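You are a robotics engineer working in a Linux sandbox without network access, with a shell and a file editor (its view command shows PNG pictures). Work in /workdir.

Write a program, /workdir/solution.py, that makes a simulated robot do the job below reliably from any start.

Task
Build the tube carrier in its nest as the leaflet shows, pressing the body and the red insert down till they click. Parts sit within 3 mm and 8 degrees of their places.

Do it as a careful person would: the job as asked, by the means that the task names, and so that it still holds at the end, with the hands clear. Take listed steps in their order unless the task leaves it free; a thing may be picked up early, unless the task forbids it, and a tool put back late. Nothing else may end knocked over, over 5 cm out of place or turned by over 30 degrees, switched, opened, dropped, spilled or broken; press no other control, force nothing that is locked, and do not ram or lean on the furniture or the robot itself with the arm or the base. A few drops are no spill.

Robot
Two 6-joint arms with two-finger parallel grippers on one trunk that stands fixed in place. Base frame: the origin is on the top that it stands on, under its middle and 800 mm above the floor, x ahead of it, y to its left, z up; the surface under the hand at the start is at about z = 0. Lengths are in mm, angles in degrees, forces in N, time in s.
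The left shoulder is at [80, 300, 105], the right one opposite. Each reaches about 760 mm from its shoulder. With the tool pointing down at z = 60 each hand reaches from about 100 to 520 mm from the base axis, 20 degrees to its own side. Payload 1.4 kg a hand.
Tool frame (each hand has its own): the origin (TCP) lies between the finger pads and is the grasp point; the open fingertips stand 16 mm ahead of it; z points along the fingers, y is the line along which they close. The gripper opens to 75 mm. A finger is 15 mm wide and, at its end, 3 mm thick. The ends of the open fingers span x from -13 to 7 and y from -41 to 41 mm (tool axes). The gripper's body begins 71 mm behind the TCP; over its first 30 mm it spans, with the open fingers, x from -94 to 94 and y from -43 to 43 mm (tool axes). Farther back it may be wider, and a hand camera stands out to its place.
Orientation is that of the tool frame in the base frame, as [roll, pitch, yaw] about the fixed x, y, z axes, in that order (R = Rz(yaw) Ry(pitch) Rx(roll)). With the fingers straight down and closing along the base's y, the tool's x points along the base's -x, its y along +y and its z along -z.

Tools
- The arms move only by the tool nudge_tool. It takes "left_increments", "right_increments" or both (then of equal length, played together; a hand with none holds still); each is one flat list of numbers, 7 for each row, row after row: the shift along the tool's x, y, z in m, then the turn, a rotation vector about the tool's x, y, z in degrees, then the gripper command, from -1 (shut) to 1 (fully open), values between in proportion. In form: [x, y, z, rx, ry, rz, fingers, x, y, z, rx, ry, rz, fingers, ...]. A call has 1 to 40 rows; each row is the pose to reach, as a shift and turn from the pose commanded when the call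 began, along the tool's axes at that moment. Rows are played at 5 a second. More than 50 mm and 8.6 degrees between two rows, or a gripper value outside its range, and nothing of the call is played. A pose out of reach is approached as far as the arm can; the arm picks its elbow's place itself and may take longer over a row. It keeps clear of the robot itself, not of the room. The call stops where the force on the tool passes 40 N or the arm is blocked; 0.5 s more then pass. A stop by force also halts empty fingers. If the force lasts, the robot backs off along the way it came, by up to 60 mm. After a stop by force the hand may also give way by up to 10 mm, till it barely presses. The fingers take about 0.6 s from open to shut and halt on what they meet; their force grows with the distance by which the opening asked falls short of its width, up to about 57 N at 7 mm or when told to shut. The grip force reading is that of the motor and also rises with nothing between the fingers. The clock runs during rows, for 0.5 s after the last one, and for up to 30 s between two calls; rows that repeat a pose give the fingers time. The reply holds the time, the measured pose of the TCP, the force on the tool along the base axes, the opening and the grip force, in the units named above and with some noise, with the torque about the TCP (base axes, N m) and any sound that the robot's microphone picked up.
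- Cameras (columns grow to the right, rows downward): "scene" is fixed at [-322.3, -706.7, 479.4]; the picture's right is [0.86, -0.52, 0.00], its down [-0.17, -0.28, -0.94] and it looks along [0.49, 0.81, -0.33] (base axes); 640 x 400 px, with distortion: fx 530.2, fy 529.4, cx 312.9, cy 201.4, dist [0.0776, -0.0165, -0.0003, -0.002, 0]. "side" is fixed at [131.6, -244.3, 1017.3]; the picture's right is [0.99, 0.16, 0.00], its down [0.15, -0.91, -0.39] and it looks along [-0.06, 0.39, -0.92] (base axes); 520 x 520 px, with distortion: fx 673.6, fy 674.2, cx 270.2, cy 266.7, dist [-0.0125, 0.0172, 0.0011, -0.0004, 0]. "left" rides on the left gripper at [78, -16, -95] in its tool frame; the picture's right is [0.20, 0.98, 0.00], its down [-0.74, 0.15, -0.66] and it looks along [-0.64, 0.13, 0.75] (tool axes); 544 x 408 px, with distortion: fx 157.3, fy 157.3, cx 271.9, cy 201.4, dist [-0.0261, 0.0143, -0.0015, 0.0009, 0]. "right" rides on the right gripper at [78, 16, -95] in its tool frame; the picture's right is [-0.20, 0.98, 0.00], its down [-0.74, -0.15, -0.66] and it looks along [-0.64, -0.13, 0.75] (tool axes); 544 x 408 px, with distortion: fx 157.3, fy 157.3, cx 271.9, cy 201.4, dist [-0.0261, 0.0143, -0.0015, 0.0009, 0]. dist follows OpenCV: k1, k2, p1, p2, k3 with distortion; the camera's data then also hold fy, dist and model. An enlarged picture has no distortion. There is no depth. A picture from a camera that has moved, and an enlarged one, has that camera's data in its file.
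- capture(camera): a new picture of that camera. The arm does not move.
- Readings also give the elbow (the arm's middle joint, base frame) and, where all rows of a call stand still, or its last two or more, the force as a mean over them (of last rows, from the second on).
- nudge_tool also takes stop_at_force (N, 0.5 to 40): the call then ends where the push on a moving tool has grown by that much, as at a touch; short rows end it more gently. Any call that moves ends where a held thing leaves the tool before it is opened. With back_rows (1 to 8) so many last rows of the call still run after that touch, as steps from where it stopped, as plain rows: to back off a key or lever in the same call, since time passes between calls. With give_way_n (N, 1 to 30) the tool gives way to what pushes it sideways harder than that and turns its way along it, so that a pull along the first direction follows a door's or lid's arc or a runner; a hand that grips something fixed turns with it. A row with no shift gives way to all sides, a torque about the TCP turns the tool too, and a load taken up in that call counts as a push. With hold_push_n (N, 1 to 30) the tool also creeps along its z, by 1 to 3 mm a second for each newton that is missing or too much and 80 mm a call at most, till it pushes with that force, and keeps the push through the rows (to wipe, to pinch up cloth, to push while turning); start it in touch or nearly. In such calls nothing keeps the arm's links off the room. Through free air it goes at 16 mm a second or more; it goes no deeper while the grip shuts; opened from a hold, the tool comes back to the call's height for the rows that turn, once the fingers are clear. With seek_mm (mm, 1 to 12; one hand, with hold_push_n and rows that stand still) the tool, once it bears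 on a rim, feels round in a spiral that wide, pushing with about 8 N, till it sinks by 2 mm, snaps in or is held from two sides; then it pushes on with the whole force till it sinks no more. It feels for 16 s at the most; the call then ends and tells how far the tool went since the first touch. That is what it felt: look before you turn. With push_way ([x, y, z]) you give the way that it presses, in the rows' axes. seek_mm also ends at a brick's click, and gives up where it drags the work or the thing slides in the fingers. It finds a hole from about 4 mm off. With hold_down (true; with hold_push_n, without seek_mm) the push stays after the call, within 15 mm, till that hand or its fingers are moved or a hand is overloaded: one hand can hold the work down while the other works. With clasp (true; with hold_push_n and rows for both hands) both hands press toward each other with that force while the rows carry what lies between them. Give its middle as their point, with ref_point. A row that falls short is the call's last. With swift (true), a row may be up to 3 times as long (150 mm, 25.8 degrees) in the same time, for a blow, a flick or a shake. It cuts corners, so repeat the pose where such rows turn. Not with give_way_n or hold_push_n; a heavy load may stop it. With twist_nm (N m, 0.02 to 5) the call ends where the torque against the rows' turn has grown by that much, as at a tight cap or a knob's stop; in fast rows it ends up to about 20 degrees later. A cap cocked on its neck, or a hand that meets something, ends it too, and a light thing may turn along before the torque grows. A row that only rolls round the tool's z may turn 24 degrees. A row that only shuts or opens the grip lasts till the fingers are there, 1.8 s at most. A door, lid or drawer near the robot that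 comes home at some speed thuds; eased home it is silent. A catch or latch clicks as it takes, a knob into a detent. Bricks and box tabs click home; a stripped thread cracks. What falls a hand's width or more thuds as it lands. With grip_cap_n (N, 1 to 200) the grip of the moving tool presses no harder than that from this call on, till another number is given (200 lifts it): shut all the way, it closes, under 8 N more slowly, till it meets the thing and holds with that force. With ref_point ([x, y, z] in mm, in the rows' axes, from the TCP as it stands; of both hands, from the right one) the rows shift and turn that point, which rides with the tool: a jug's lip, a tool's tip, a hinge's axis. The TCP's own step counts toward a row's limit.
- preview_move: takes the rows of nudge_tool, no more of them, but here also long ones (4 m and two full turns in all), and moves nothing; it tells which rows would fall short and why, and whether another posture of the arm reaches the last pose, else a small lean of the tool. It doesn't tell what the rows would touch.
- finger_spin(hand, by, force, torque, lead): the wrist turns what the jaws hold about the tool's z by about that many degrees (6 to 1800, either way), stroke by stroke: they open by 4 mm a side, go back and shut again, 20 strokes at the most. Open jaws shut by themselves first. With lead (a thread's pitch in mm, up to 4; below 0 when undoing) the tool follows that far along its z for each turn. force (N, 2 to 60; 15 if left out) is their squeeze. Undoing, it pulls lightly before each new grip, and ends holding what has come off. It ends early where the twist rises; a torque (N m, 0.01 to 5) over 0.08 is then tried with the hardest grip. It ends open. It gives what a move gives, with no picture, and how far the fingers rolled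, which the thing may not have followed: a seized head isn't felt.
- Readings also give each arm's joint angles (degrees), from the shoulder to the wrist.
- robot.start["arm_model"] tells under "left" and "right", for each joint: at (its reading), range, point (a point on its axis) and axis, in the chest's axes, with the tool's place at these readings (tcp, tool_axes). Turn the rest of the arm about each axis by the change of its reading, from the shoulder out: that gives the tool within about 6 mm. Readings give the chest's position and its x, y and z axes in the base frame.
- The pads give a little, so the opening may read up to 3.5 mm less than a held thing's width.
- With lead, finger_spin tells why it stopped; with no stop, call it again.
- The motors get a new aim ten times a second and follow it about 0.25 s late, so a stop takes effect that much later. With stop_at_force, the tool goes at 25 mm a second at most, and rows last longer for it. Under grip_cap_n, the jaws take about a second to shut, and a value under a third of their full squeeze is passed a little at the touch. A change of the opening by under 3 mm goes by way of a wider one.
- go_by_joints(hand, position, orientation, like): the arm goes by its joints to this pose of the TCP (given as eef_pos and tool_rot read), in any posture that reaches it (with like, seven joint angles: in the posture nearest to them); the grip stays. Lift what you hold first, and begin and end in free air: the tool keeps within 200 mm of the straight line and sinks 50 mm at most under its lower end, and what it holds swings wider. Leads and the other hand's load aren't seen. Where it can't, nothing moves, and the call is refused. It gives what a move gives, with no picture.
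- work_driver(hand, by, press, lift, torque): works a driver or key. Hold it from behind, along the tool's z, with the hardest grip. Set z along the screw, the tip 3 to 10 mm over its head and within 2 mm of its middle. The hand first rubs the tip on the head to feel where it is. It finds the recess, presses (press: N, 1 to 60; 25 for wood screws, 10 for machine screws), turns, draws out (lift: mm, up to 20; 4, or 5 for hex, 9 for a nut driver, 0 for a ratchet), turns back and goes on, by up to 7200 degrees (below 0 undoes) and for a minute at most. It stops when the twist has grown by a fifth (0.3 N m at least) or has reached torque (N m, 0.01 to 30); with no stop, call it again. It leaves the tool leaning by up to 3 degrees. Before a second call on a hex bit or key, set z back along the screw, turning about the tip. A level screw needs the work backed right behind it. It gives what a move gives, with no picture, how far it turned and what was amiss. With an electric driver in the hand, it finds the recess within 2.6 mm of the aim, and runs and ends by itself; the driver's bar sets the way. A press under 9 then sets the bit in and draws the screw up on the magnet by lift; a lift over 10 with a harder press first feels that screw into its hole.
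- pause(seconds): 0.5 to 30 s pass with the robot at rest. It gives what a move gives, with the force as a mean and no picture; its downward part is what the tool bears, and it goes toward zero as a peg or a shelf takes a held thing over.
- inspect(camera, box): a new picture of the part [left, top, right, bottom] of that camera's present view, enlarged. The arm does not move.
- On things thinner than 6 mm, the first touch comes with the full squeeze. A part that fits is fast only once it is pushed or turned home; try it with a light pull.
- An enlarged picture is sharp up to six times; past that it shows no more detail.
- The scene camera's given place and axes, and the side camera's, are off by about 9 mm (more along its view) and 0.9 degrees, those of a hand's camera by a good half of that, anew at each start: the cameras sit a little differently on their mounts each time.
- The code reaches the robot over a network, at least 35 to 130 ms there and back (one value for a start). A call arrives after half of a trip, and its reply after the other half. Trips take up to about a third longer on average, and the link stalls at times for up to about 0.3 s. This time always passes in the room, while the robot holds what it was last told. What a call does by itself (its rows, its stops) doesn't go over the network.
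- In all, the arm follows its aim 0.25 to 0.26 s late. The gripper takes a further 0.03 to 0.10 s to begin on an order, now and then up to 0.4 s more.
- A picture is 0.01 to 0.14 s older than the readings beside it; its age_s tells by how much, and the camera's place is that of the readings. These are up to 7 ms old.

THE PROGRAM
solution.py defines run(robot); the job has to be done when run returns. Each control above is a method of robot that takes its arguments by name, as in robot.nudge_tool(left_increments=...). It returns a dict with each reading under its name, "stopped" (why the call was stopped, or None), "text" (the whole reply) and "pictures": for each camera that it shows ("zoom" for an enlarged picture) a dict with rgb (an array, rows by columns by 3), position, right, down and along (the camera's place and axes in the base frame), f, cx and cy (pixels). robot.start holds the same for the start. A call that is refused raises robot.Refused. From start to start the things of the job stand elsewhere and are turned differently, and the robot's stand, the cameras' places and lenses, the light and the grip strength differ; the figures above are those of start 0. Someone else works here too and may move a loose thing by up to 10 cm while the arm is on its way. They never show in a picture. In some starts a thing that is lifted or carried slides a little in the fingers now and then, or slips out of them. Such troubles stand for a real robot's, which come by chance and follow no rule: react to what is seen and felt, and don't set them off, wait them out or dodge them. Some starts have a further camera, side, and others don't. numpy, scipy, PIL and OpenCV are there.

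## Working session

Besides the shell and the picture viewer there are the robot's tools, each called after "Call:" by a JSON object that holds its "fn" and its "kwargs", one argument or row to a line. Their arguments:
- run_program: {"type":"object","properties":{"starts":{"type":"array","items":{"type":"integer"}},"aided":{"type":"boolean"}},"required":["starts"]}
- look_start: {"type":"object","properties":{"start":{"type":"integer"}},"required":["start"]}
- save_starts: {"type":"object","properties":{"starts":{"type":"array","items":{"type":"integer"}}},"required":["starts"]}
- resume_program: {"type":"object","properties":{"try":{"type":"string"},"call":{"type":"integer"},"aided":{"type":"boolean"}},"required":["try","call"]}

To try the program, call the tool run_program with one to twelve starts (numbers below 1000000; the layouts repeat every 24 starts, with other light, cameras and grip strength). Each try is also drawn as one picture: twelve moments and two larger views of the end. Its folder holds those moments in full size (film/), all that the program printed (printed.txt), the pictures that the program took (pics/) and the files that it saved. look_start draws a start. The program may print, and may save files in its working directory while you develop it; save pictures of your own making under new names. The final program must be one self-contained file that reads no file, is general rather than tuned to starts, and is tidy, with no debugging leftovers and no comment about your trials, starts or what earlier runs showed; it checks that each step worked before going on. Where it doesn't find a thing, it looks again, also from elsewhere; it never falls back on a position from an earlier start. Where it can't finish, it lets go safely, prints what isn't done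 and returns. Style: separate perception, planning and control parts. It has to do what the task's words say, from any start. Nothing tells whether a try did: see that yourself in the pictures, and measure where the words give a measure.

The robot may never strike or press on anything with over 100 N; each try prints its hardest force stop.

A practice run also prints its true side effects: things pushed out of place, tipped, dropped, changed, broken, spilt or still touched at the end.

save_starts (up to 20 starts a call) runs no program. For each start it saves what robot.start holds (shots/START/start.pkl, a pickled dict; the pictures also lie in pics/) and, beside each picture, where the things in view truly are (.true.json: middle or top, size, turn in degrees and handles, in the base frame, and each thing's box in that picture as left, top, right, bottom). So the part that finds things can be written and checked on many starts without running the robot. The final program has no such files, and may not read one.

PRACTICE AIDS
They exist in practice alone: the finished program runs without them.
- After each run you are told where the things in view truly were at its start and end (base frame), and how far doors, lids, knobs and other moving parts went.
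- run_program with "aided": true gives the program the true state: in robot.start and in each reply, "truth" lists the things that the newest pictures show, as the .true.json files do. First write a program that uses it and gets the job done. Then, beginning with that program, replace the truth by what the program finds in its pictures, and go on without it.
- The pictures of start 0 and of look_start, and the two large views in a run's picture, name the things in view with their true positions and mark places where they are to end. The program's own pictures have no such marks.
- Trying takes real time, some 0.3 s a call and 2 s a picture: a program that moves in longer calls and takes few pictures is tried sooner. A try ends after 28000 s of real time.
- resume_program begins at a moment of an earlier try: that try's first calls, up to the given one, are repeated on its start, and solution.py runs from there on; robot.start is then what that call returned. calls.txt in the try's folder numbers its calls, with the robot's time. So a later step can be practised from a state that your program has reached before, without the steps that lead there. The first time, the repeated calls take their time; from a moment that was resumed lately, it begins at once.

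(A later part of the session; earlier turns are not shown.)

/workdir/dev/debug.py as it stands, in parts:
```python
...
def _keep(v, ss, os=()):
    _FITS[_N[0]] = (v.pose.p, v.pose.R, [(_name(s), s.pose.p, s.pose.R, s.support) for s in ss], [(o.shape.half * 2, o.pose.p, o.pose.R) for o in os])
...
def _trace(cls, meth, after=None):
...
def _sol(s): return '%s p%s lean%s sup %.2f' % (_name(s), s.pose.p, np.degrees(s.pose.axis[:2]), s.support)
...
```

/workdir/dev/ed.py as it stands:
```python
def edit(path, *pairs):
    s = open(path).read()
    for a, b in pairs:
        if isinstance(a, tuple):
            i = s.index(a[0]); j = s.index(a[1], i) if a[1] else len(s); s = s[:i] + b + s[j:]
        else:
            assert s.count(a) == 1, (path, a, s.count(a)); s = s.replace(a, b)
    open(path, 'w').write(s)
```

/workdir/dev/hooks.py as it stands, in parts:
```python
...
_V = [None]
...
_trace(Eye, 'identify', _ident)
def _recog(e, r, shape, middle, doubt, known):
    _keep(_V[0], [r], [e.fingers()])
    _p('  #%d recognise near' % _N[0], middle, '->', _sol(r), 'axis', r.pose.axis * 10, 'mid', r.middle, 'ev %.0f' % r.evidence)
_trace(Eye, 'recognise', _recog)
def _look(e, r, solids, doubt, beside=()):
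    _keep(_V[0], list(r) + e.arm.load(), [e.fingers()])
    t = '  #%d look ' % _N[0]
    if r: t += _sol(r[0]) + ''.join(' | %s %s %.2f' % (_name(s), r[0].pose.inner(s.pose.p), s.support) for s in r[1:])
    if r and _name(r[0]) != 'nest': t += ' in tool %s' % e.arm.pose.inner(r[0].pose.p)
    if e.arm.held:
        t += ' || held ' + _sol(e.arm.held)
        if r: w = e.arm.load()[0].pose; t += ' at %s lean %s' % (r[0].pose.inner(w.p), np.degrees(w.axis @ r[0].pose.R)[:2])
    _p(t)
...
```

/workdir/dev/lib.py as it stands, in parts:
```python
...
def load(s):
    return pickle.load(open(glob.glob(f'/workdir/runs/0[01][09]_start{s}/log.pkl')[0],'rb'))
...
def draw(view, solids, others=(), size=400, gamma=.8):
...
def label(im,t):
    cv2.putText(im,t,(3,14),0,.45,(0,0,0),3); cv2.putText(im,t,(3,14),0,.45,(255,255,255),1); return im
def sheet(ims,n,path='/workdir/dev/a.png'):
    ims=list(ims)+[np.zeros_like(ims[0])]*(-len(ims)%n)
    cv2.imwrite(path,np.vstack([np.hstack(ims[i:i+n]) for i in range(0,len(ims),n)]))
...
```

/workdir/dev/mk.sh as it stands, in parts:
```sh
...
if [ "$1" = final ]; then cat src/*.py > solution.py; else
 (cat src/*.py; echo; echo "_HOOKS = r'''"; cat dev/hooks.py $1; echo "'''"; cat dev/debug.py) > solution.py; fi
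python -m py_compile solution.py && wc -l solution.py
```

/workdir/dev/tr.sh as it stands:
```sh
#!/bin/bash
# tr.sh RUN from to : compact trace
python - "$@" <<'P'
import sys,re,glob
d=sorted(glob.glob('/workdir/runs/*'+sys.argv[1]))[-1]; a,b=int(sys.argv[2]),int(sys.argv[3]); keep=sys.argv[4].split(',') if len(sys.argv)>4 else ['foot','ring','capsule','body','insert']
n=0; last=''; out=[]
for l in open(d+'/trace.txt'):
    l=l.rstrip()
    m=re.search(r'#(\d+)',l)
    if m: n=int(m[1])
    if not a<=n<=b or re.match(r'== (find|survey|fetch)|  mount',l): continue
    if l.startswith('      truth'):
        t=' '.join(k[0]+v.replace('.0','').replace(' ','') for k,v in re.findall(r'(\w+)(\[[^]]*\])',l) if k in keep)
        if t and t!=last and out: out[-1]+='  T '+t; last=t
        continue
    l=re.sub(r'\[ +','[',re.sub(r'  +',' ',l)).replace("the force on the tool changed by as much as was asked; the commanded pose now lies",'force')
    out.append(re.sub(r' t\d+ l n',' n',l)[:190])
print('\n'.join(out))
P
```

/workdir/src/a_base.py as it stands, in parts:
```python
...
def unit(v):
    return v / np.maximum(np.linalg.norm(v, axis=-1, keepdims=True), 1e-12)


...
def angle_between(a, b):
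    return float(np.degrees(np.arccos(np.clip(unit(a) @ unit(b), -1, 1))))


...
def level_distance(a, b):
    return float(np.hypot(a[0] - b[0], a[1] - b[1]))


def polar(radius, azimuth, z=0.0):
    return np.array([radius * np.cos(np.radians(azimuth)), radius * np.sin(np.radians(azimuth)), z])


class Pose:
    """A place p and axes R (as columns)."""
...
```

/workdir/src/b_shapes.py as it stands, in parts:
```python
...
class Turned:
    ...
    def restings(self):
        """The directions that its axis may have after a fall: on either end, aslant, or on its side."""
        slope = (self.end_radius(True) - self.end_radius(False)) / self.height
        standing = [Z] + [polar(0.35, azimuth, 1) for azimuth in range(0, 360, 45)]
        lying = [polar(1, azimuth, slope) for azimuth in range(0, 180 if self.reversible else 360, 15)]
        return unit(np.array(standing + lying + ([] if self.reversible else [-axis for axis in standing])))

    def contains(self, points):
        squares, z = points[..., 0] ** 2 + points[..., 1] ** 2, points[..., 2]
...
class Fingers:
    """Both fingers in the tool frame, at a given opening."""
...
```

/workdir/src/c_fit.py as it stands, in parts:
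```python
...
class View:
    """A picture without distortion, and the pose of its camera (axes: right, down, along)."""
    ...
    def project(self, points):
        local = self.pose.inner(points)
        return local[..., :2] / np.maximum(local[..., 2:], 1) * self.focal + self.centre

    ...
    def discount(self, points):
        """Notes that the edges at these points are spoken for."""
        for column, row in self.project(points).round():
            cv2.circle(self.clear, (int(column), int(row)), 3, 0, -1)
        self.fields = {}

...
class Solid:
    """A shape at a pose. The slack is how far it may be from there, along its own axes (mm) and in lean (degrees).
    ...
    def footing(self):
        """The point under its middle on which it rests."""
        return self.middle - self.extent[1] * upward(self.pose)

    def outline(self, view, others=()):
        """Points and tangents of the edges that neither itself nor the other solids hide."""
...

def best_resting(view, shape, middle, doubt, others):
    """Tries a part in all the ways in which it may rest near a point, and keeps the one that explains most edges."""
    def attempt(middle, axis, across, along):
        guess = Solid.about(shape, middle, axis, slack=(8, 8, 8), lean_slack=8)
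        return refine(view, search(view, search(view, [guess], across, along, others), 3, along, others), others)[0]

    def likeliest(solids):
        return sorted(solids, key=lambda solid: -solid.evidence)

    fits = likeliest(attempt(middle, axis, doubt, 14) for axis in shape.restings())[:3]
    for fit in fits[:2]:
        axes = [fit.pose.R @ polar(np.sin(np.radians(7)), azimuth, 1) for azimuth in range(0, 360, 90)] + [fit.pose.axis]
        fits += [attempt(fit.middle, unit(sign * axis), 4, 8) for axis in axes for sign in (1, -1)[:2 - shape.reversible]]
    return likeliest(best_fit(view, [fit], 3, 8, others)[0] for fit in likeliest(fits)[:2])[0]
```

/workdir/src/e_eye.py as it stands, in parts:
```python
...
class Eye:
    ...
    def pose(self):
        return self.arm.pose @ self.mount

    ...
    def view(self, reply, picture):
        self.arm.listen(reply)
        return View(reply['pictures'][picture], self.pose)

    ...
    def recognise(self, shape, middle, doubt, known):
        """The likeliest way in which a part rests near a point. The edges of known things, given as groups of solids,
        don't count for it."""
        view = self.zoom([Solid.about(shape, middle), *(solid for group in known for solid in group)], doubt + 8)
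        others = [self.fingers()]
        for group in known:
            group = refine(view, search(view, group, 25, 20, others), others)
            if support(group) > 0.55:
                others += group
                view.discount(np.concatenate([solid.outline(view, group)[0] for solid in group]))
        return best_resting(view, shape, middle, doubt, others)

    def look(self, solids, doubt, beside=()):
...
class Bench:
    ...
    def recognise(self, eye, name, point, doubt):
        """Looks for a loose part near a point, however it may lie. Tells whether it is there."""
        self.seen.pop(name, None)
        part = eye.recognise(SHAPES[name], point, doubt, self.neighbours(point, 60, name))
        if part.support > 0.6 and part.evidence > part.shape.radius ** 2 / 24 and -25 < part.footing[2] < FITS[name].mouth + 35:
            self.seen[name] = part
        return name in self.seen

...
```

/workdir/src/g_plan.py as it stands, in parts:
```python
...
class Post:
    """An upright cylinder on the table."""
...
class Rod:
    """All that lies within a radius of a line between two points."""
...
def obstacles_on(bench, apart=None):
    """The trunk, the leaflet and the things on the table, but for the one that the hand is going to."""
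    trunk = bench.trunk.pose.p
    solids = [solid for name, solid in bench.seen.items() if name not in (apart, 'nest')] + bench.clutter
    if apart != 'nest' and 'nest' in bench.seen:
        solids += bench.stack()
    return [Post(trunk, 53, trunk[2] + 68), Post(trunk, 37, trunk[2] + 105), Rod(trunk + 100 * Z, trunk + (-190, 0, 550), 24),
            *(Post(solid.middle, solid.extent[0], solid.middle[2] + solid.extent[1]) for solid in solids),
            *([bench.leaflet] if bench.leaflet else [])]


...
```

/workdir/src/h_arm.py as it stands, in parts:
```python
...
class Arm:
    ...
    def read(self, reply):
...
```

```bash
cd /workdir; cat > dev/bench3.py <<'P'
import os; os.environ['OMP_NUM_THREADS']='1'; os.environ['OPENBLAS_NUM_THREADS']='1'
exec(open('/workdir/dev/lib.py').read())
cv2.setNumThreads(1)
from multiprocessing import Pool
import collections
cases=pickle.load(open('/workdir/dev/recog.pkl','rb'))
cnt=collections.Counter(); sel=[]
for c in cases:
    if not c['stack'] and 'all' not in sys.argv: continue
    key=(c['tag'],c['name'],level_distance(c['truth'],c['mid'])<40,c['mid'][2]>25); cnt[key]+=1
    if cnt[key]<=(8 if key[2] and key[3] else 3): sel.append(c)
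del cases
class E(Eye):
    def __init__(s,c): s.c=c
    def zoom(s,*a): s.v=View(s.c['pic'],Pose(*s.c['cam'])); return s.v
    def fingers(s): o,p,R=s.c['fing'][0]; return Solid(Fingers(o),Pose(p,R))
def one(i):
    c=sel[i]; e=E(c)
    st=[Solid(SHAPES[a],Pose(b,R),(5,5,5),2) if a=='nest' else Solid(SHAPES[a],Pose(b,R),(FITS[a].play,FITS[a].play,.05),.05) for a,b,R,_ in c['stack']]
    t=time.time(); r=e.recognise(SHAPES[c['name']],c['mid'],15,[st] if st else [])
    ok=r.support>0.6 and r.evidence>r.shape.radius**2/24 and -25<r.footing[2]<FITS[c['name']].mouth+35
    im=draw(e.v,[r],size=200) if len(r.outline(e.v)[0]) else np.zeros((200,200,3),'uint8')
    return ok,r.support,r.evidence,angle_between(r.pose.axis,Z),r.middle,time.time()-t,label(im,'%d %s %.2f'%(i,'OK' if ok else '--',r.support))
with Pool(2) as p: res=p.map(one,range(len(sel)))
for i,(c,r) in enumerate(zip(sel,res)):
    there=level_distance(c['truth'],c['mid'])<40
    if there!=r[0] or 'v' in sys.argv: print(i,c['tag'],c['n'],c['name'],'mid',c['mid'].round(),'truth',c['truth'],'old',c['old'],'new %s %.2f %.0f lean %.0f'%r[:4],r[4].round())
print(len(sel),'time',np.mean([r[5] for r in res]))
sheet([r[6] for r in res if r[0] or 'v' in sys.argv],9)
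P
time python dev/bench3.py
```

```text
0 025_start20 134 capsule mid [128.  48.  36.] truth [242. -15.   6.] old (0.59, 6.0) new True 0.60 6 lean 24 [138.  49.  50.]
7 025_start37 172 capsule mid [186.  55.  35.] truth [183.  51.  21.] old (0.55, 1.0) new False 0.74 1 lean 88 [189.  52.  14.]
8 025_start37 173 capsule mid [193.  47.   5.] truth [183.  51.  21.] old (0.0, -0.0) new False 0.00 -0 lean 0 [193.  47.   5.]
9 025_start37 176 capsule mid [188.  41.   5.] truth [183.  51.  21.] old (0.0, -0.0) new False 0.00 -0 lean 0 [188.  41.   5.]
10 025_start37 183 capsule mid [186.  55.  35.] truth [183.  51.  21.] old (0.0, -0.0) new False 0.49 0 lean 90 [188.  55.  22.]
11 025_start37 184 capsule mid [194.  52.   5.] truth [183.  51.  21.] old (0.0, -0.0) new False 0.00 -0 lean 0 [194.  52.   5.]
12 025_start37 190 capsule mid [186.  55.  35.] truth [183.  51.  21.] old (0.59, 2.0) new False 0.59 2 lean 11 [188.  57.  33.]
13 025_start37 200 capsule mid [186.  55.  35.] truth [183.  51.  21.] old (0.6, 2.0) new False 0.00 -0 lean 90 [192.  56.  15.]
14 025_start37 222 capsule mid [186.  55.  35.] truth [183.  51.  21.] old (0.0, -0.0) new False 0.00 -0 lean 90 [191.  53.  14.]
17 025_start37 235 capsule mid [190.  54.  38.] truth [183.  51.  21.] old (0.56, 1.0) new False 0.60 2 lean 14 [189.  52.  24.]
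28 027_start19 600 insert mid [184. 104.  62.] truth [161. 180.  16.] old (0.68, 36.0) new True 0.69 38 lean 10 [187. 103.  29.]
34 027_start21 35 foot mid [169. 156.  22.] truth [100. 138.   9.] old (0.83, 25.0) new True 0.80 23 lean 178 [167. 155.   9.]
43 028_start21 310 insert mid [177. 153.  50.] truth [182. 149.  46.] old (0.53, 7.0) new False 0.46 0 lean 177 [184. 149.  35.]
44 028_start21 312 insert mid [180. 150.  63.] truth [182. 149.  46.] old (0.57, 13.0) new False 0.56 12 lean 1 [178. 149.  51.]
45 028_start21 313 insert mid [203. 148.  11.] truth [182. 149.  46.] old (0.77, 3.0) new False 0.76 3 lean 96 [194. 148.  24.]
52 029_start3 82 foot mid [112. -17.  21.] truth [145.  11.  21.] old (0.9, 78.0) new True 0.90 78 lean 6 [122.  -8.  25.]
54 029_start3 224 capsule mid [111. -19.  37.] truth [133.  -1.  29.] old (0.0, -0.0) new False 0.48 0 lean 92 [117. -22.  23.]
55 029_start3 225 capsule mid [121. -32.   5.] truth [133.  -1.  29.] old (0.0, -0.0) new False 0.00 -0 lean 0 [121. -32.   5.]
58 029_start3 242 capsule mid [111. -19.  37.] truth [133.  -1.  29.] old (0.0, -0.0) new False 0.00 -0 lean 97 [115. -31.  15.]
60 029_start3 257 capsule mid [111. -19.  37.] truth [133.  -1.  29.] old (0.0, -0.0) new False 0.00 -0 lean 90 [113. -32.  11.]
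61 029_start3 258 capsule mid [118. -28.   5.] truth [133.  -1.  29.] old (0.0, -0.0) new False 0.00 -0 lean 0 [118. -28.   5.]
62 029_start3 266 capsule mid [109. -21.  35.] truth [133.  -1.  29.] old (0.0, -0.0) new False 0.00 -0 lean 90 [109. -33.  14.]
63 029_start3 284 capsule mid [109. -21.  35.] truth [133.  -1.  29.] old (0.0, -0.0) new False 0.00 -0 lean 19 [112. -36.  13.]
64 029_start3 285 capsule mid [114. -36.   5.] truth [133.  -1.  29.] old (0.0, -0.0) new False 0.00 -0 lean 0 [114. -36.   5.]
65 029_start3 299 capsule mid [109. -21.  35.] truth [133.  -1.  29.] old (0.0, -0.0) new False 0.00 -0 lean 90 [116. -31.  10.]
66 029_start3 307 capsule mid [112. -23.  41.] truth [133.  -1.  29.] old (0.0, -0.0) new False 0.00 -0 lean 19 [121. -16.  16.]
67 029_start3 325 capsule mid [112. -23.  41.] truth [133.  -1.  29.] old (0.0, -0.0) new False 0.00 -0 lean 15 [116. -28.   9.]
71 time 3.8811952026797014
real	2m23.289s
user	4m29.355s
sys	0m2.930s
```

```bash
cd /workdir; python - <<'P'
exec(open('dev/ed.py').read())
edit('src/b_shapes.py',
("""        standing = [Z] + [polar(0.35, azimuth, 1) for azimuth in range(0, 360, 45)]
        lying = [polar(1, azimuth, slope) for azimuth in range(0, 180 if self.reversible else 360, 15)]
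        return unit(np.array(standing + lying + ([] if self.reversible else [-axis for axis in standing])))
""","""        standing = [Z] + [polar(0.35, azimuth, 1) for azimuth in range(0, 360, 45)]
        wedged = [polar(1, azimuth, 1) for azimuth in range(0, 360, 30)]
        lying = [polar(1, azimuth, slope) for azimuth in range(0, 180 if self.reversible else 360, 15)]
        return unit(np.array(standing + wedged + lying + ([] if self.reversible else [-axis for axis in standing])))
"""),
("on either end, aslant, or on its side.","on either end, aslant, wedged, or on its side."))
edit('src/c_fit.py',
("""def best_resting(view, shape, middle, doubt, others):
""","""def tint_of(view, solid):
    \"\"\"How much more of its tint there is within a solid's outline than in the picture as a whole.\"\"\"
    tint = np.log(view.rgb + 20) @ np.float32(solid.shape.tint)
    hull = cv2.convexHull(view.project(solid.outline(view)[0]).astype(np.int32))
    return cv2.mean(tint, cv2.fillConvexPoly(np.zeros_like(view.clear), hull, 1))[0] - np.median(tint)


def best_resting(view, shape, middle, doubt, others):
"""))
edit('src/e_eye.py',
("""                view.discount(np.concatenate([solid.outline(view, group)[0] for solid in group]))
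""","""                if not shape.tint:
                    view.discount(np.concatenate([solid.outline(view, group)[0] for solid in group]))
"""))
s=open('dev/bench3.py').read()
s=s.replace("return ok,r.support,r.evidence,angle_between(r.pose.axis,Z),r.middle","return ok,r.support,r.evidence,angle_between(r.pose.axis,Z),np.r_[r.middle,100*tint_of(e.v,r) if r.shape.tint else 0]").replace("if there!=r[0] or","if there or r[0] or")
open('dev/bench3.py','w').write(s)
P
time python dev/bench3.py
```

```text
0 025_start20 134 capsule mid [128.  48.  36.] truth [242. -15.   6.] old (0.59, 6.0) new True 0.60 6 lean 24 [138.  49.  50. -28.]
1 025_start20 355 insert mid [127.  46.  66.] truth [132.  51.  46.] old (0.8, 42.0) new True 0.80 42 lean 2 [127.  48.  53.  53.]
2 025_start20 359 insert mid [127.  48.  53.] truth [132.  51.  46.] old (0.65, 23.0) new True 0.89 48 lean 3 [127.  47.  53.  57.]
3 025_start20 424 insert mid [127.  47.  64.] truth [133.  51.  47.] old (0.7, 26.0) new True 0.88 45 lean 3 [128.  47.  54.  56.]
4 025_start20 428 insert mid [128.  47.  54.] truth [133.  51.  47.] old (0.65, 21.0) new True 0.90 49 lean 3 [129.  48.  54.  57.]
5 025_start20 499 insert mid [129.  47.  65.] truth [134.  58.  48.] old (0.84, 47.0) new True 0.84 47 lean 14 [130.  55.  55.  60.]
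6 025_start20 503 insert mid [130.  55.  55.] truth [134.  58.  48.] old (0.87, 51.0) new True 0.87 51 lean 13 [129.  53.  56.  56.]
7 025_start37 172 capsule mid [186.  55.  35.] truth [183.  51.  21.] old (0.55, 1.0) new False 0.52 1 lean 33 [183.  56.  44.  16.]
8 025_start37 173 capsule mid [193.  47.   5.] truth [183.  51.  21.] old (0.0, -0.0) new False 0.00 -0 lean 0 [193.  47.   5.  59.]
9 025_start37 176 capsule mid [188.  41.   5.] truth [183.  51.  21.] old (0.0, -0.0) new False 0.00 -0 lean 0 [188.  41.   5.  15.]
10 025_start37 183 capsule mid [186.  55.  35.] truth [183.  51.  21.] old (0.0, -0.0) new True 0.71 4 lean 26 [182.  56.  44.  45.]
11 025_start37 184 capsule mid [194.  52.   5.] truth [183.  51.  21.] old (0.0, -0.0) new False 0.00 -0 lean 0 [194.  52.   5.  70.]
12 025_start37 190 capsule mid [186.  55.  35.] truth [183.  51.  21.] old (0.59, 2.0) new True 0.61 3 lean 39 [188.  59.  56.  19.]
13 025_start37 200 capsule mid [186.  55.  35.] truth [183.  51.  21.] old (0.6, 2.0) new False 0.59 3 lean 24 [188.  56.  31.  19.]
14 025_start37 222 capsule mid [186.  55.  35.] truth [183.  51.  21.] old (0.0, -0.0) new True 0.72 3 lean 26 [183.  57.  42.  49.]
15 025_start37 229 capsule mid [186.  55.  35.] truth [183.  51.  21.] old (0.63, 2.0) new True 0.63 4 lean 13 [191.  62.  49.  16.]
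16 025_start37 233 capsule mid [188.  56.  30.] truth [183.  51.  21.] old (0.88, 1.0) new True 0.67 3 lean 82 [189.  54.  26.  39.]
17 025_start37 235 capsule mid [190.  54.  38.] truth [183.  51.  21.] old (0.56, 1.0) new False 0.60 2 lean 90 [190.  55.  30.  39.]
18 027_start19 256 insert mid [240.  94.  16.] truth [241.  94.  14.] old (0.83, 45.0) new True 0.83 45 lean 1 [240.  97.  16.  72.]
19 027_start19 349 insert mid [184. 102.  61.] truth [183. 100.  47.] old (0.63, 19.0) new True 0.85 43 lean 1 [184. 104.  49.  54.]
20 027_start19 354 insert mid [184. 104.  50.] truth [183. 100.  47.] old (0.63, 19.0) new True 0.87 44 lean 1 [185. 102.  50.  55.]
21 027_start19 428 insert mid [184. 102.  62.] truth [183. 101.  47.] old (0.77, 37.0) new True 0.77 37 lean 1 [183. 105.  49.  54.]
22 027_start19 433 insert mid [183. 105.  49.] truth [183. 101.  47.] old (0.65, 21.0) new True 0.88 46 lean 1 [183. 104.  49.  56.]
23 027_start19 500 insert mid [183. 104.  62.] truth [183. 101.  47.] old (0.69, 25.0) new True 0.87 43 lean 1 [183. 104.  49.  53.]
24 027_start19 505 insert mid [183. 104.  49.] truth [183. 101.  47.] old (0.65, 21.0) new True 0.88 46 lean 1 [184. 105.  49.  55.]
28 027_start19 600 insert mid [184. 104.  62.] truth [161. 180.  16.] old (0.68, 36.0) new True 0.69 38 lean 10 [187. 103.  29.   0.]
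32 027_start20 90 foot mid [150.  96.  15.] truth [154. 100.  12.] old (0.85, 70.0) new True 0.88 75 lean 16 [148.  96.  17.   0.]
33 027_start20 94 foot mid [148.  96.  17.] truth [154. 100.  12.] old (0.86, 66.0) new True 0.86 66 lean 16 [150.  94.  18.   0.]
34 027_start21 35 foot mid [169. 156.  22.] truth [100. 138.   9.] old (0.83, 25.0) new True 0.80 23 lean 178 [167. 155.   9.   0.]
37 027_start21 325 insert mid [178. 153.  62.] truth [184. 151.  47.] old (0.81, 44.0) new True 0.81 44 lean 1 [178. 154.  52.  56.]
38 027_start21 330 insert mid [178. 154.  52.] truth [184. 151.  47.] old (0.61, 19.0) new True 0.89 51 lean 1 [179. 154.  52.  57.]
39 027_start37 207 body mid [240.  33.  21.] truth [237.  28.  15.] old (0.89, 80.0) new True 0.89 80 lean 2 [240.  31.  18.   0.]
41 028_start2 281 insert mid [181. 148.  63.] truth [319.  54.  14.] old (0.0, -2.0) new True 1.00 10 lean 85 [183. 138.  29.   0.]
42 028_start21 305 insert mid [180. 153.  63.] truth [182. 149.  46.] old (0.81, 44.0) new True 0.81 44 lean 1 [177. 153.  50.  56.]
43 028_start21 310 insert mid [177. 153.  50.] truth [182. 149.  46.] old (0.53, 7.0) new True 0.91 53 lean 1 [178. 149.  50.  57.]
44 028_start21 312 insert mid [180. 150.  63.] truth [182. 149.  46.] old (0.57, 13.0) new True 0.91 53 lean 1 [178. 149.  51.  57.]
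45 028_start21 313 insert mid [203. 148.  11.] truth [182. 149.  46.] old (0.77, 3.0) new False 0.16 -1 lean 78 [202. 148.  12.  62.]
46 028_start21 317 insert mid [180. 150.  63.] truth [182. 149.  46.] old (0.85, 78.0) new True 0.85 78 lean 1 [188. 146.  51.  52.]
47 028_start21 322 insert mid [188. 146.  51.] truth [182. 149.  46.] old (0.87, 54.0) new True 0.87 54 lean 1 [177. 149.  51.  56.]
49 029_start1 348 body mid [189.  71.  41.] truth [183.  50.  39.] old (0.83, 67.0) new True 0.83 67 lean 4 [189.  71.  45.   0.]
50 029_start1 353 body mid [189.  71.  45.] truth [183.  50.  39.] old (0.86, 73.0) new True 0.86 73 lean 4 [187.  69.  44.   0.]
51 029_start1 403 insert mid [187.  66.  64.] truth [321. 179.  12.] old (0.0, -0.0) new True 1.00 8 lean 86 [183.  58.  33.   0.]
52 029_start3 82 foot mid [112. -17.  21.] truth [145.  11.  21.] old (0.9, 78.0) new True 0.90 78 lean 6 [122.  -8.  25.   0.]
53 029_start3 86 foot mid [122.  -8.  25.] truth [145.  11.  21.] old (0.75, 51.0) new True 0.75 51 lean 6 [123. -10.  28.   0.]
54 029_start3 224 capsule mid [111. -19.  37.] truth [133.  -1.  29.] old (0.0, -0.0) new True 0.83 7 lean 50 [111. -19.  36.  62.]
55 029_start3 225 capsule mid [121. -32.   5.] truth [133.  -1.  29.] old (0.0, -0.0) new False 0.00 -0 lean 0 [121. -32.   5.  66.]
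58 029_start3 242 capsule mid [111. -19.  37.] truth [133.  -1.  29.] old (0.0, -0.0) new True 0.70 5 lean 90 [115. -17.  38.  58.]
60 029_start3 257 capsule mid [111. -19.  37.] truth [133.  -1.  29.] old (0.0, -0.0) new True 0.77 6 lean 51 [110. -19.  34.  66.]
61 029_start3 258 capsule mid [118. -28.   5.] truth [133.  -1.  29.] old (0.0, -0.0) new False 0.00 -0 lean 0 [118. -28.   5.  70.]
62 029_start3 266 capsule mid [109. -21.  35.] truth [133.  -1.  29.] old (0.0, -0.0) new True 0.63 3 lean 91 [110. -18.  37.  59.]
63 029_start3 284 capsule mid [109. -21.  35.] truth [133.  -1.  29.] old (0.0, -0.0) new True 0.73 5 lean 90 [115. -17.  36.  59.]
64 029_start3 285 capsule mid [114. -36.   5.] truth [133.  -1.  29.] old (0.0, -0.0) new False 0.00 -0 lean 0 [114. -36.   5.  80.]
65 029_start3 299 capsule mid [109. -21.  35.] truth [133.  -1.  29.] old (0.0, -0.0) new True 0.78 6 lean 50 [110. -19.  34.  66.]
66 029_start3 307 capsule mid [112. -23.  41.] truth [133.  -1.  29.] old (0.0, -0.0) new True 0.75 5 lean 48 [111. -23.  41.  50.]
67 029_start3 325 capsule mid [112. -23.  41.] truth [133.  -1.  29.] old (0.0, -0.0) new True 0.66 4 lean 91 [115. -18.  36.  61.]
68 029_start5 123 capsule mid [182. 149.  34.] truth [242. 125.   6.] old (0.0, -0.0) new True 0.74 5 lean 11 [185. 153.  60. -17.]
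69 029_start7 160 capsule mid [175.  50.  33.] truth [172. -50.   6.] old (0.0, -0.0) new True 0.81 4 lean 18 [164.  43.  21. -32.]
71 time 5.080023013370138
real	3m15.668s
user	5m53.931s
sys	0m3.601s
```

```bash
cd /workdir; sed -i 's/if not c\[.stack.\] and .all. not in sys.argv: continue/if bool(c["stack"])==("table" in sys.argv): continue/' dev/bench3.py; time python dev/bench3.py table
```

```text
0 025_start20 135 capsule mid [240. -22.   5.] truth [242. -15.   6.] old (0.82, 5.0) new True 0.82 5 lean 92 [239. -19.  12.  73.]
1 025_start20 138 capsule mid [239. -19.  12.] truth [242. -15.   6.] old (0.8, 7.0) new True 0.79 6 lean 91 [235. -21.  12.  62.]
2 025_start20 165 capsule mid [210. 213.  11.] truth [210. 214.   6.] old (0.8, 6.0) new True 0.81 6 lean 1 [208. 211.   9.  65.]
3 025_start20 211 body mid [143. 163.  19.] truth [145. 165.  15.] old (0.85, 73.0) new True 0.85 73 lean 2 [141. 161.  20.   0.]
4 025_start20 259 insert mid [  55. -136.   27.] truth [  59. -134.   14.] old (0.89, 54.0) new True 0.89 54 lean 2 [  49. -140.   28.   69.]
5 025_start20 539 insert mid [144. 154.  28.] truth [148. 158.  23.] old (0.81, 44.0) new True 0.81 44 lean 2 [143. 154.  29.  58.]
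6 025_start23 47 foot mid [174. 205.  11.] truth [177. 204.   9.] old (0.89, 74.0) new True 0.89 74 lean 1 [174. 203.  11.   0.]
7 025_start23 87 ring mid [91. 68.  9.] truth [93. 68.  6.] old (0.75, 23.0) new True 0.74 23 lean 1 [89. 68. 10. 53.]
8 025_start23 136 capsule mid [112. -81.   7.] truth [115. -79.   6.] old (0.73, 5.0) new True 0.73 5 lean 2 [113. -76.  11.  71.]
9 025_start23 180 body mid [ 77. 167.  19.] truth [ 81. 167.  15.] old (0.79, 62.0) new True 0.79 62 lean 1 [ 77. 170.  18.   0.]
10 025_start23 218 insert mid [134. 151.  16.] truth [138. 149.  14.] old (0.81, 44.0) new True 0.81 44 lean 1 [134. 151.  18.  70.]
13 025_start37 224 capsule mid [105.  78.   5.] truth [183.  51.  21.] old (0.04, -4.0) new True 0.61 5 lean 50 [104.  78.   8. -16.]
15 025_start37 396 body mid [318.  89.  21.] truth [318.  83.  15.] old (0.86, 76.0) new True 0.86 75 lean 2 [321.  89.  20.   0.]
16 025_start37 447 insert mid [111.  80.  21.] truth [104.  75.  14.] old (0.85, 49.0) new True 0.85 49 lean 2 [107.  77.  19.  71.]
17 027_start17 195 body mid [120. 148.  18.] truth [119. 153.  15.] old (0.9, 82.0) new True 0.89 81 lean 2 [118. 144.  19.   0.]
18 027_start17 241 insert mid [256.  98.  14.] truth [256.  95.  14.] old (0.88, 52.0) new True 0.88 52 lean 2 [257.  90.  19.  70.]
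19 027_start18 112 ring mid [308. -14.  10.] truth [309.   5.   6.] old (0.88, 34.0) new True 0.88 34 lean 5 [309. -15.  11.  50.]
20 027_start18 159 capsule mid [249.  42.   3.] truth [243.  57.   6.] old (0.8, 6.0) new True 0.80 6 lean 4 [241.  39.   8.  54.]
21 027_start18 211 body mid [240. 234.  13.] truth [230. 253.  15.] old (0.84, 73.0) new True 0.84 73 lean 4 [236. 247.  17.   0.]
22 027_start18 266 insert mid [ 11. 138.  20.] truth [ 21. 156.  14.] old (0.76, 35.0) new True 0.76 35 lean 6 [ -4. 129.  23.  72.]
23 027_start19 94 ring mid [156. 226.   7.] truth [157. 224.   6.] old (0.91, 36.0) new True 0.91 36 lean 1 [156. 226.   7.  54.]
24 027_start19 139 capsule mid [240. 149.   5.] truth [244. 147.   6.] old (0.85, 7.0) new True 0.85 7 lean 1 [242. 146.   8.  56.]
26 027_start19 207 body mid [293. 224.  15.] truth [296. 224.  15.] old (0.86, 74.0) new True 0.86 74 lean 1 [296. 228.  17.   0.]
27 027_start19 579 insert mid [154. 185.  11.] truth [161. 180.  16.] old (0.48, 2.0) new False 0.41 -3 lean 91 [146. 200.  22.  28.]
28 027_start19 583 insert mid [159. 185.  11.] truth [161. 180.  16.] old (0.58, 9.0) new False 0.58 9 lean 89 [161. 183.  20.  32.]
29 027_start19 588 insert mid [163. 186.  11.] truth [161. 180.  16.] old (0.34, -6.0) new False 0.24 -10 lean 77 [153. 194.  18.  32.]
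30 027_start20 57 foot mid [208. 217.  11.] truth [211. 222.   9.] old (0.93, 79.0) new True 0.93 79 lean 2 [209. 219.  12.   0.]
31 027_start20 142 ring mid [186. 103.  11.] truth [190. 110.   6.] old (0.84, 31.0) new True 0.84 31 lean 2 [186. 105.  10.  53.]
32 027_start20 186 capsule mid [257. -15.  13.] truth [259. -15.   6.] old (0.81, 6.0) new True 0.81 6 lean 2 [257. -19.  10.  71.]
33 027_start20 235 body mid [142. 160.  18.] truth [145. 165.  15.] old (0.87, 76.0) new True 0.86 75 lean 2 [140. 160.  20.   0.]
34 027_start20 288 insert mid [  55. -136.   27.] truth [  59. -134.   14.] old (0.83, 46.0) new True 0.83 46 lean 3 [  55. -139.   25.   65.]
36 027_start21 43 foot mid [107. 132.  15.] truth [100. 138.   9.] old (0.33, -13.0) new False 0.33 -13 lean 176 [100. 129.  17.   0.]
39 027_start21 60 foot mid [ 99. 132.  14.] truth [100. 138.   9.] old (0.9, 73.0) new True 0.90 73 lean 1 [ 95. 141.  14.   0.]
40 027_start21 101 ring mid [244.  52.   9.] truth [250.  39.   6.] old (0.81, 28.0) new True 0.81 28 lean 1 [245.  44.   9.  51.]
41 027_start21 147 capsule mid [225. 258.   8.] truth [228. 260.   6.] old (0.79, 6.0) new True 0.79 6 lean 2 [224. 260.   7.  54.]
42 027_start21 195 body mid [254. 105.  18.] truth [264.  98.  15.] old (0.87, 76.0) new True 0.87 76 lean 1 [258. 102.  18.   0.]
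43 027_start21 245 insert mid [208. 340.  18.] truth [219. 343.  14.] old (0.91, 56.0) new True 0.91 56 lean 1 [220. 342.  18.  71.]
44 027_start22 39 foot mid [118.  41.  14.] truth [129.  45.   9.] old (0.91, 78.0) new True 0.91 78 lean 3 [120.  41.  14.   0.]
45 027_start22 112 ring mid [252. 400.   5.] truth [254. 407.   6.] old (0.96, 39.0) new True 0.95 39 lean 2 [256. 406.   8.  32.]
46 027_start22 157 capsule mid [ 27. 148.   9.] truth [ 39. 153.   6.] old (0.76, 5.0) new True 0.75 5 lean 3 [ 26. 151.  11.  69.]
47 027_start22 207 body mid [251. 206.  19.] truth [250. 211.  15.] old (0.74, 52.0) new True 0.74 52 lean 2 [246. 205.  17.   0.]
48 027_start22 279 insert mid [178. 228.  17.] truth [182. 235.  14.] old (0.91, 56.0) new True 0.91 56 lean 2 [178. 227.  19.  71.]
49 027_start37 257 insert mid [114.  75.  27.] truth [104.  75.  14.] old (0.85, 50.0) new True 0.85 50 lean 2 [107.  77.  19.  70.]
50 028_start2 243 insert mid [283. 242.  11.] truth [283. 246.  12.] old (0.79, 14.0) new True 0.79 14 lean 75 [282. 242.  15.  61.]
51 028_start2 247 insert mid [282. 242.  15.] truth [283. 246.  12.] old (0.81, 21.0) new True 0.81 21 lean 78 [283. 245.  15.  61.]
52 028_start2 282 insert mid [313.  57.  11.] truth [319.  54.  14.] old (0.93, 46.0) new True 0.93 46 lean 178 [315.  55.  19.  67.]
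53 028_start21 38 foot mid [75. 94. 16.] truth [84. 95.  9.] old (0.89, 73.0) new True 0.89 73 lean 1 [77. 97. 15.  0.]
54 028_start21 85 ring mid [244.  50.   9.] truth [250.  39.   6.] old (0.8, 28.0) new True 0.81 28 lean 1 [245.  44.  10.  50.]
55 028_start21 126 capsule mid [225. 258.   6.] truth [228. 260.   6.] old (0.76, 5.0) new True 0.76 5 lean 3 [222. 262.   7.  68.]
56 028_start21 182 body mid [253. 104.  19.] truth [264.  98.  15.] old (0.86, 74.0) new True 0.86 74 lean 1 [258. 103.  18.   0.]
57 028_start21 229 insert mid [205. 343.  19.] truth [219. 343.  14.] old (0.9, 56.0) new True 0.90 56 lean 1 [219. 342.  18.  72.]
58 029_start0 101 capsule mid [166. -44.  12.] truth [166. -45.   6.] old (0.79, 6.0) new True 0.79 6 lean 1 [164. -44.  12.  68.]
59 029_start0 139 body mid [ 36. 160.  20.] truth [ 37. 160.  15.] old (0.85, 73.0) new True 0.85 73 lean 1 [ 35. 161.  20.   0.]
60 029_start0 185 insert mid [214. 235.  18.] truth [216. 235.  14.] old (0.89, 54.0) new True 0.89 54 lean 0 [212. 236.  18.  73.]
61 029_start1 59 ring mid [278. 166.   7.] truth [288. 163.   6.] old (0.78, 27.0) new True 0.78 27 lean 4 [287. 181.   9.  48.]
62 029_start1 111 capsule mid [ 30. 137.   9.] truth [ 14. 114.   6.] old (0.72, 5.0) new True 0.71 5 lean 4 [ 30. 137.  12.  61.]
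63 029_start1 156 capsule mid [ -3. 115.   5.] truth [-17.  93.   6.] old (0.74, 5.0) new True 0.74 5 lean 89 [ -0. 118.  13.  67.]
64 029_start1 164 capsule mid [ -0. 118.  13.] truth [-17.  93.   6.] old (0.73, 6.0) new True 0.74 6 lean 92 [  5. 116.   7.  75.]
66 029_start1 302 body mid [137. -58.   7.] truth [132. -79.  15.] old (0.81, 66.0) new True 0.81 67 lean 3 [147. -55.  24.   0.]
67 029_start1 317 body mid [235. -21.  26.] truth [223. -46.  15.] old (0.86, 72.0) new True 0.86 72 lean 3 [231. -24.  22.   0.]
68 029_start1 383 insert mid [252. 114.  20.] truth [250.  94.  14.] old (0.84, 47.0) new True 0.84 47 lean 4 [250. 114.  20.  71.]
69 029_start1 404 insert mid [323. 202.  11.] truth [321. 179.  12.] old (0.81, 23.0) new True 0.81 23 lean 76 [319. 199.  20.  56.]
70 029_start1 408 insert mid [319. 199.  20.] truth [321. 179.  12.] old (0.86, 27.0) new True 0.86 27 lean 78 [320. 190.  12.  59.]
71 029_start3 138 ring mid [162. 124.   6.] truth [177. 147.   6.] old (0.78, 26.0) new True 0.77 25 lean 6 [159. 123.  10.  47.]
72 029_start3 183 capsule mid [172. -56.  16.] truth [196. -33.   6.] old (0.79, 6.0) new True 0.80 6 lean 6 [177. -54.  10.  68.]
73 029_start4 105 ring mid [97. 90. 15.] truth [103.  84.   6.] old (0.88, 33.0) new True 0.88 33 lean 3 [100.  92.  11.  52.]
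74 029_start4 159 capsule mid [108. 150.  11.] truth [111. 142.   6.] old (0.8, 6.0) new True 0.81 6 lean 4 [105. 149.  10.  66.]
75 029_start4 206 body mid [217. 238.  22.] truth [222. 241.  15.] old (0.87, 75.0) new True 0.87 75 lean 3 [217. 243.  16.   0.]
76 029_start4 261 insert mid [186. 342.  17.] truth [190. 342.  14.] old (0.92, 57.0) new True 0.92 57 lean 2 [189. 332.  19.  73.]
77 029_start5 50 ring mid [300. 142.  11.] truth [305. 142.   6.] old (0.81, 29.0) new True 0.81 29 lean 2 [303. 137.   9.  49.]
78 029_start5 96 capsule mid [266. 142.   6.] truth [268. 146.   6.] old (0.82, 6.0) new True 0.82 6 lean 2 [265. 142.   8.  64.]
79 029_start5 124 capsule mid [239. 118.   5.] truth [242. 125.   6.] old (0.8, 5.0) new True 0.80 5 lean 92 [238. 121.  11.  69.]
80 029_start5 129 capsule mid [238. 121.  12.] truth [242. 125.   6.] old (0.8, 7.0) new True 0.80 7 lean 92 [234. 117.   8.  48.]
81 029_start5 210 body mid [172. 244.  18.] truth [173. 244.  15.] old (0.95, 93.0) new True 0.95 93 lean 1 [172. 240.  19.   0.]
82 029_start5 259 insert mid [213.  52.  19.] truth [223.  57.  14.] old (0.84, 49.0) new True 0.84 49 lean 2 [216.  52.  20.  69.]
83 029_start6 115 capsule mid [267.  20.  15.] truth [270.  19.   6.] old (0.75, 5.0) new True 0.75 5 lean 1 [272.  21.  12.  72.]
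84 029_start6 147 capsule mid [244.  30.  12.] truth [244.  31.   6.] old (0.78, 6.0) new True 0.78 6 lean 1 [245.  29.  11.  70.]
85 029_start6 196 body mid [208. 240.  17.] truth [207. 236.  15.] old (0.78, 63.0) new True 0.78 63 lean 2 [207. 239.  17.   0.]
86 029_start6 247 insert mid [151. 184.  16.] truth [148. 182.  14.] old (0.89, 55.0) new True 0.89 55 lean 2 [149. 183.  19.  70.]
87 029_start7 161 capsule mid [168. -58.   5.] truth [172. -50.   6.] old (0.82, 6.0) new True 0.81 6 lean 92 [166. -55.  11.  68.]
88 029_start7 166 capsule mid [166. -56.  11.] truth [172. -50.   6.] old (0.79, 8.0) new True 0.80 8 lean 95 [156. -59.  13.  70.]
89 029_start7 193 capsule mid [156. -47.  13.] truth [172. -50.   6.] old (0.79, 6.0) new True 0.79 6 lean 93 [163. -52.  10.  70.]
90 029_start7 275 body mid [218. 124.  18.] truth [212. 124.  15.] old (0.94, 92.0) new True 0.94 92 lean 1 [206. 121.  17.   0.]
91 029_start7 328 insert mid [228. 207.  16.] truth [243. 209.  14.] old (0.87, 50.0) new True 0.87 49 lean 1 [238. 209.  17.  75.]
92 029_start7 342 insert mid [156. 215.  17.] truth [162. 225.  14.] old (0.9, 55.0) new True 0.90 55 lean 1 [157. 221.  18.  66.]
93 029_start8 102 capsule mid [ 83. -41.   0.] truth [ 79. -51.   6.] old (0.72, 5.0) new True 0.73 5 lean 1 [ 85. -47.  13.  59.]
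94 029_start8 119 capsule mid [  32. -127.   11.] truth [  26. -132.    6.] old (0.7, 5.0) new True 0.70 5 lean 3 [  33. -129.   14.   61.]
95 029_start8 179 body mid [255.  97.   8.] truth [261.  87.  15.] old (0.87, 76.0) new True 0.87 76 lean 2 [263.  94.  18.   0.]
96 029_start8 226 insert mid [86. 44. 24.] truth [79. 41. 14.] old (0.87, 51.0) new True 0.87 51 lean 2 [87. 47. 23. 61.]
97 029_start8 265 insert mid [352. 147.  11.] truth [340. 140.  14.] old (0.92, 44.0) new True 0.92 44 lean 177 [346. 146.  28.  65.]
98 029_start8 269 insert mid [346. 146.  28.] truth [340. 140.  14.] old (0.8, 36.0) new True 0.80 36 lean 179 [341. 145.  15.  64.]
99 029_start8 303 insert mid [307. 263.  25.] truth [299. 254.  12.] old (0.82, 31.0) new True 0.82 31 lean 75 [299. 264.  16.  65.]
100 029_start8 335 insert mid [265. 258.  17.] truth [270. 260.  14.] old (0.85, 50.0) new True 0.85 50 lean 3 [268. 267.  18.  65.]
101 time 4.913142445063827
real	4m12.417s
user	8m4.901s
sys	0m5.961s
```

```bash
cd /workdir; python - <<'P'
exec(open('dev/ed.py').read())
edit('src/e_eye.py',
('''        """The likeliest way in which a part rests near a point. The edges of known things, given as groups of solids,
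        don't count for it."""''','''        """The way in which a part rests near a point, or None if it isn't seen there. Its tint tells it from the known
        things, given as groups of solids; if it has none, their edges don't count for it."""'''),
("""        return best_resting(view, shape, middle, doubt, others)
""","""        part = best_resting(view, shape, middle, doubt, others)
        plain = part.support > 0.6 and part.evidence > shape.radius ** 2 / (24 if shape.tint else 12)
        return part if plain and (not shape.tint or tint_of(view, part) > 0.2) else None
"""),
("""        if part.support > 0.6 and part.evidence > part.shape.radius ** 2 / 24 and -25 < part.footing[2] < FITS[name].mouth + 35:
""","""        if part and -25 < part.footing[2] < FITS[name].mouth + 35:
"""))
edit('dev/hooks.py',
(("def _recog(e, r,","def _look("),"""_best_resting = best_resting
_R = [None]
def best_resting(*a):
    _R[0] = _best_resting(*a); return _R[0]
def _recog(e, ok, shape, middle, doubt, known):
    r = _R[0]
    _keep(_V[0], [r], [e.fingers()])
    _p('  #%d recognise near' % _N[0], middle, '->', _sol(r), 'axis', r.pose.axis * 10, 'mid', r.middle, 'ev %.0f' % r.evidence, 'OK' if ok else 'no')
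_trace(Eye, 'recognise', _recog)
"""))
edit('src/g_plan.py',
('''    """The trunk, the leaflet and the things on the table, but for the one that the hand is going to."""''',
 '''    """The trunk with its pole and the room under its head, the leaflet, and the things on the table but for the one
    that the hand is going to."""'''),
("""    return [Post(trunk, 53, trunk[2] + 68), Post(trunk, 37, trunk[2] + 105), Rod(trunk + 100 * Z, trunk + (-190, 0, 550), 24),
""","""    return [Post(trunk, 53, trunk[2] + 68), Post(trunk, 37, trunk[2] + 105), Rod(trunk + 100 * Z, trunk + (-190, 0, 550), 24),
            Rod(np.array([-45, 0, 400]), np.array([-120, 0, 620]), 85),
"""))
P
python dev/show.py 027_start19 579 583 588 029_start1 -176 179 181; dev/tr.sh 029_start1 166 186 capsule
```

```text
 #166 n2 d[5.5 3.7 -5.1] g28 -> p[16.1 114.1 105.8] F[-0.2 -0.8 0.5] op27.9 {'hardest press of base, trunk or arm so far': '42 N'}  T c[-17,93,6]
== grip #166 t201
 #167 look capsule p[-4.1 115.9 7.1] lean[57.2 2.6] sup 0.71 in tool [51.2 -4.2 86.7]
 #168 n3 d[35.3 -3.8 43.9] g28 -> p[13.2 118. 50.1] F[0.3 0.3 0.8] op27.9 {'hardest press of base, trunk or arm so far': '42 N'}
 #169 n1 d[0.2 0.6 0.6] g28 -> p[13.2 117.5 49. ] F[-0.1 -0.5 -0.1] op27.9 {'hardest press of base, trunk or arm so far': '42 N'}
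 #170 n1 d[-0.6 0.3 -0.2] g28 -> p[13.1 117.5 49. ] F[0.3 -0.8 0.2] op27.9 {'hardest press of base, trunk or arm so far': '42 N'}
 #171 look capsule p[-8.4 112. 5.2] lean[57.2 2.5] sup 0.67 in tool [13.3 3.8 47.2]
 #172 n1 d[6.1 4. 14. ] g28 -> p[7.3 112.8 34.7] F[0.2 0.3 0.7] op27.9 {'hardest press of base, trunk or arm so far': '42 N'}
 #173 n1 d[0.7 -0.1 -0.4] g28 -> p[8.4 112.5 34.4] F[0. 0. -0.2] op27.9 {'hardest press of base, trunk or arm so far': '42 N'}
 #174 look capsule p[-8.3 110.5 5. ] lean[57.2 2.3] sup 0.66 in tool [7.4 0.6 33. ]
 #175 n1 d[1.8 0.6 1.8] g28 -> p[8.2 112.1 33. ] F[0.9 -0.1 -0.8] op27.9 {'hardest press of base, trunk or arm so far': '42 N'}
 #176 n1 d[0.9 0.4 0.6] g28 -> p[8.3 111.6 31.8] F[-0.5 0. 0.2] op27.9 {'hardest press of base, trunk or arm so far': '42 N'}
 #177 look capsule p[-9.3 109.9 4.9] lean[57.2 2.1] sup 0.64 in tool [5. 0.5 31.8]
 #178 n15 d[18.3 0.3 21.2] g28 feel -> p[8.2 111.9 18.3] F[0.2 0.1 1. ] op27.9 {'stopped': "stopped in row 9 (left hand): force on the row's line, as far along as the tool got", 'hardest pre
 #179 n1 d[-1. 0. -1.1] g28 -> p[8.2 113. 18.6] F[-1.4 1.2 -0.5] op27.9 {'hardest press of base, trunk or arm so far': '42 N'}
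 #180 look capsule p[-7.5 110. 5.9] lean[57.2 1.8] sup 0.62 in tool [-3.1 2.1 20. ]
 #181 n1 d[7.4 0.7 -6.7] g28 -> p[16.7 113. 18.5] F[-1.1 0.2 -0.5] op27.9 {'hardest press of base, trunk or arm so far': '42 N'}
 #182 n2 d[-0. 0. 0.] g0 -> p[16.8 112.7 19.7] F[-0.4 -0.5 0.2] op0.0 {'hardest press of base, trunk or arm so far': '42 N'}  T c[-32,93,6]
 shut False op 0.0 want 11.8 False
#182 !! grip: the fingers missed the capsule
== recover #182 t216
 #183 n2 d[-0. 0. 0.] g22 -> p[16.8 112.8 19.6] F[-0.1 0.4 0.9] op21.9 {'hardest press of base, trunk or arm so far': '42 N'}
 #184 n5 d[-57.8 0.2 -62.9] g22 -> p[18.7 112.8 103.2] F[-1. 1.5 -1.4] op21.9 {'hardest press of base, trunk or arm so far': '42 N'}
== pick capsule #184 t218
== get_over capsule #184 t218
 way [192.4 -102.7 105. 104.6 -35. ] clear 21 merit 11 open 28
 #186 n37 d[-2.1 0.3 -0.5] g28 -> p[15.5 113.6 108.7] F[0.1 -0.2 0. ] op28.2 {'hardest press of base, trunk or arm so far': '42 N'}Traceback (most recent call last):
  File "/workdir/dev/show.py", line 23, in <module>
    n = int(a); v, ss, os = shot(L, F, abs(n))
                            ~~~~^^^^^^^^^^^^^^
  File "/workdir/dev/show.py", line 7, in shot
    p, R, ss, os = F[n]; pics = L[n][2]['pictures']
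                   ~^^^
KeyError: 176
```

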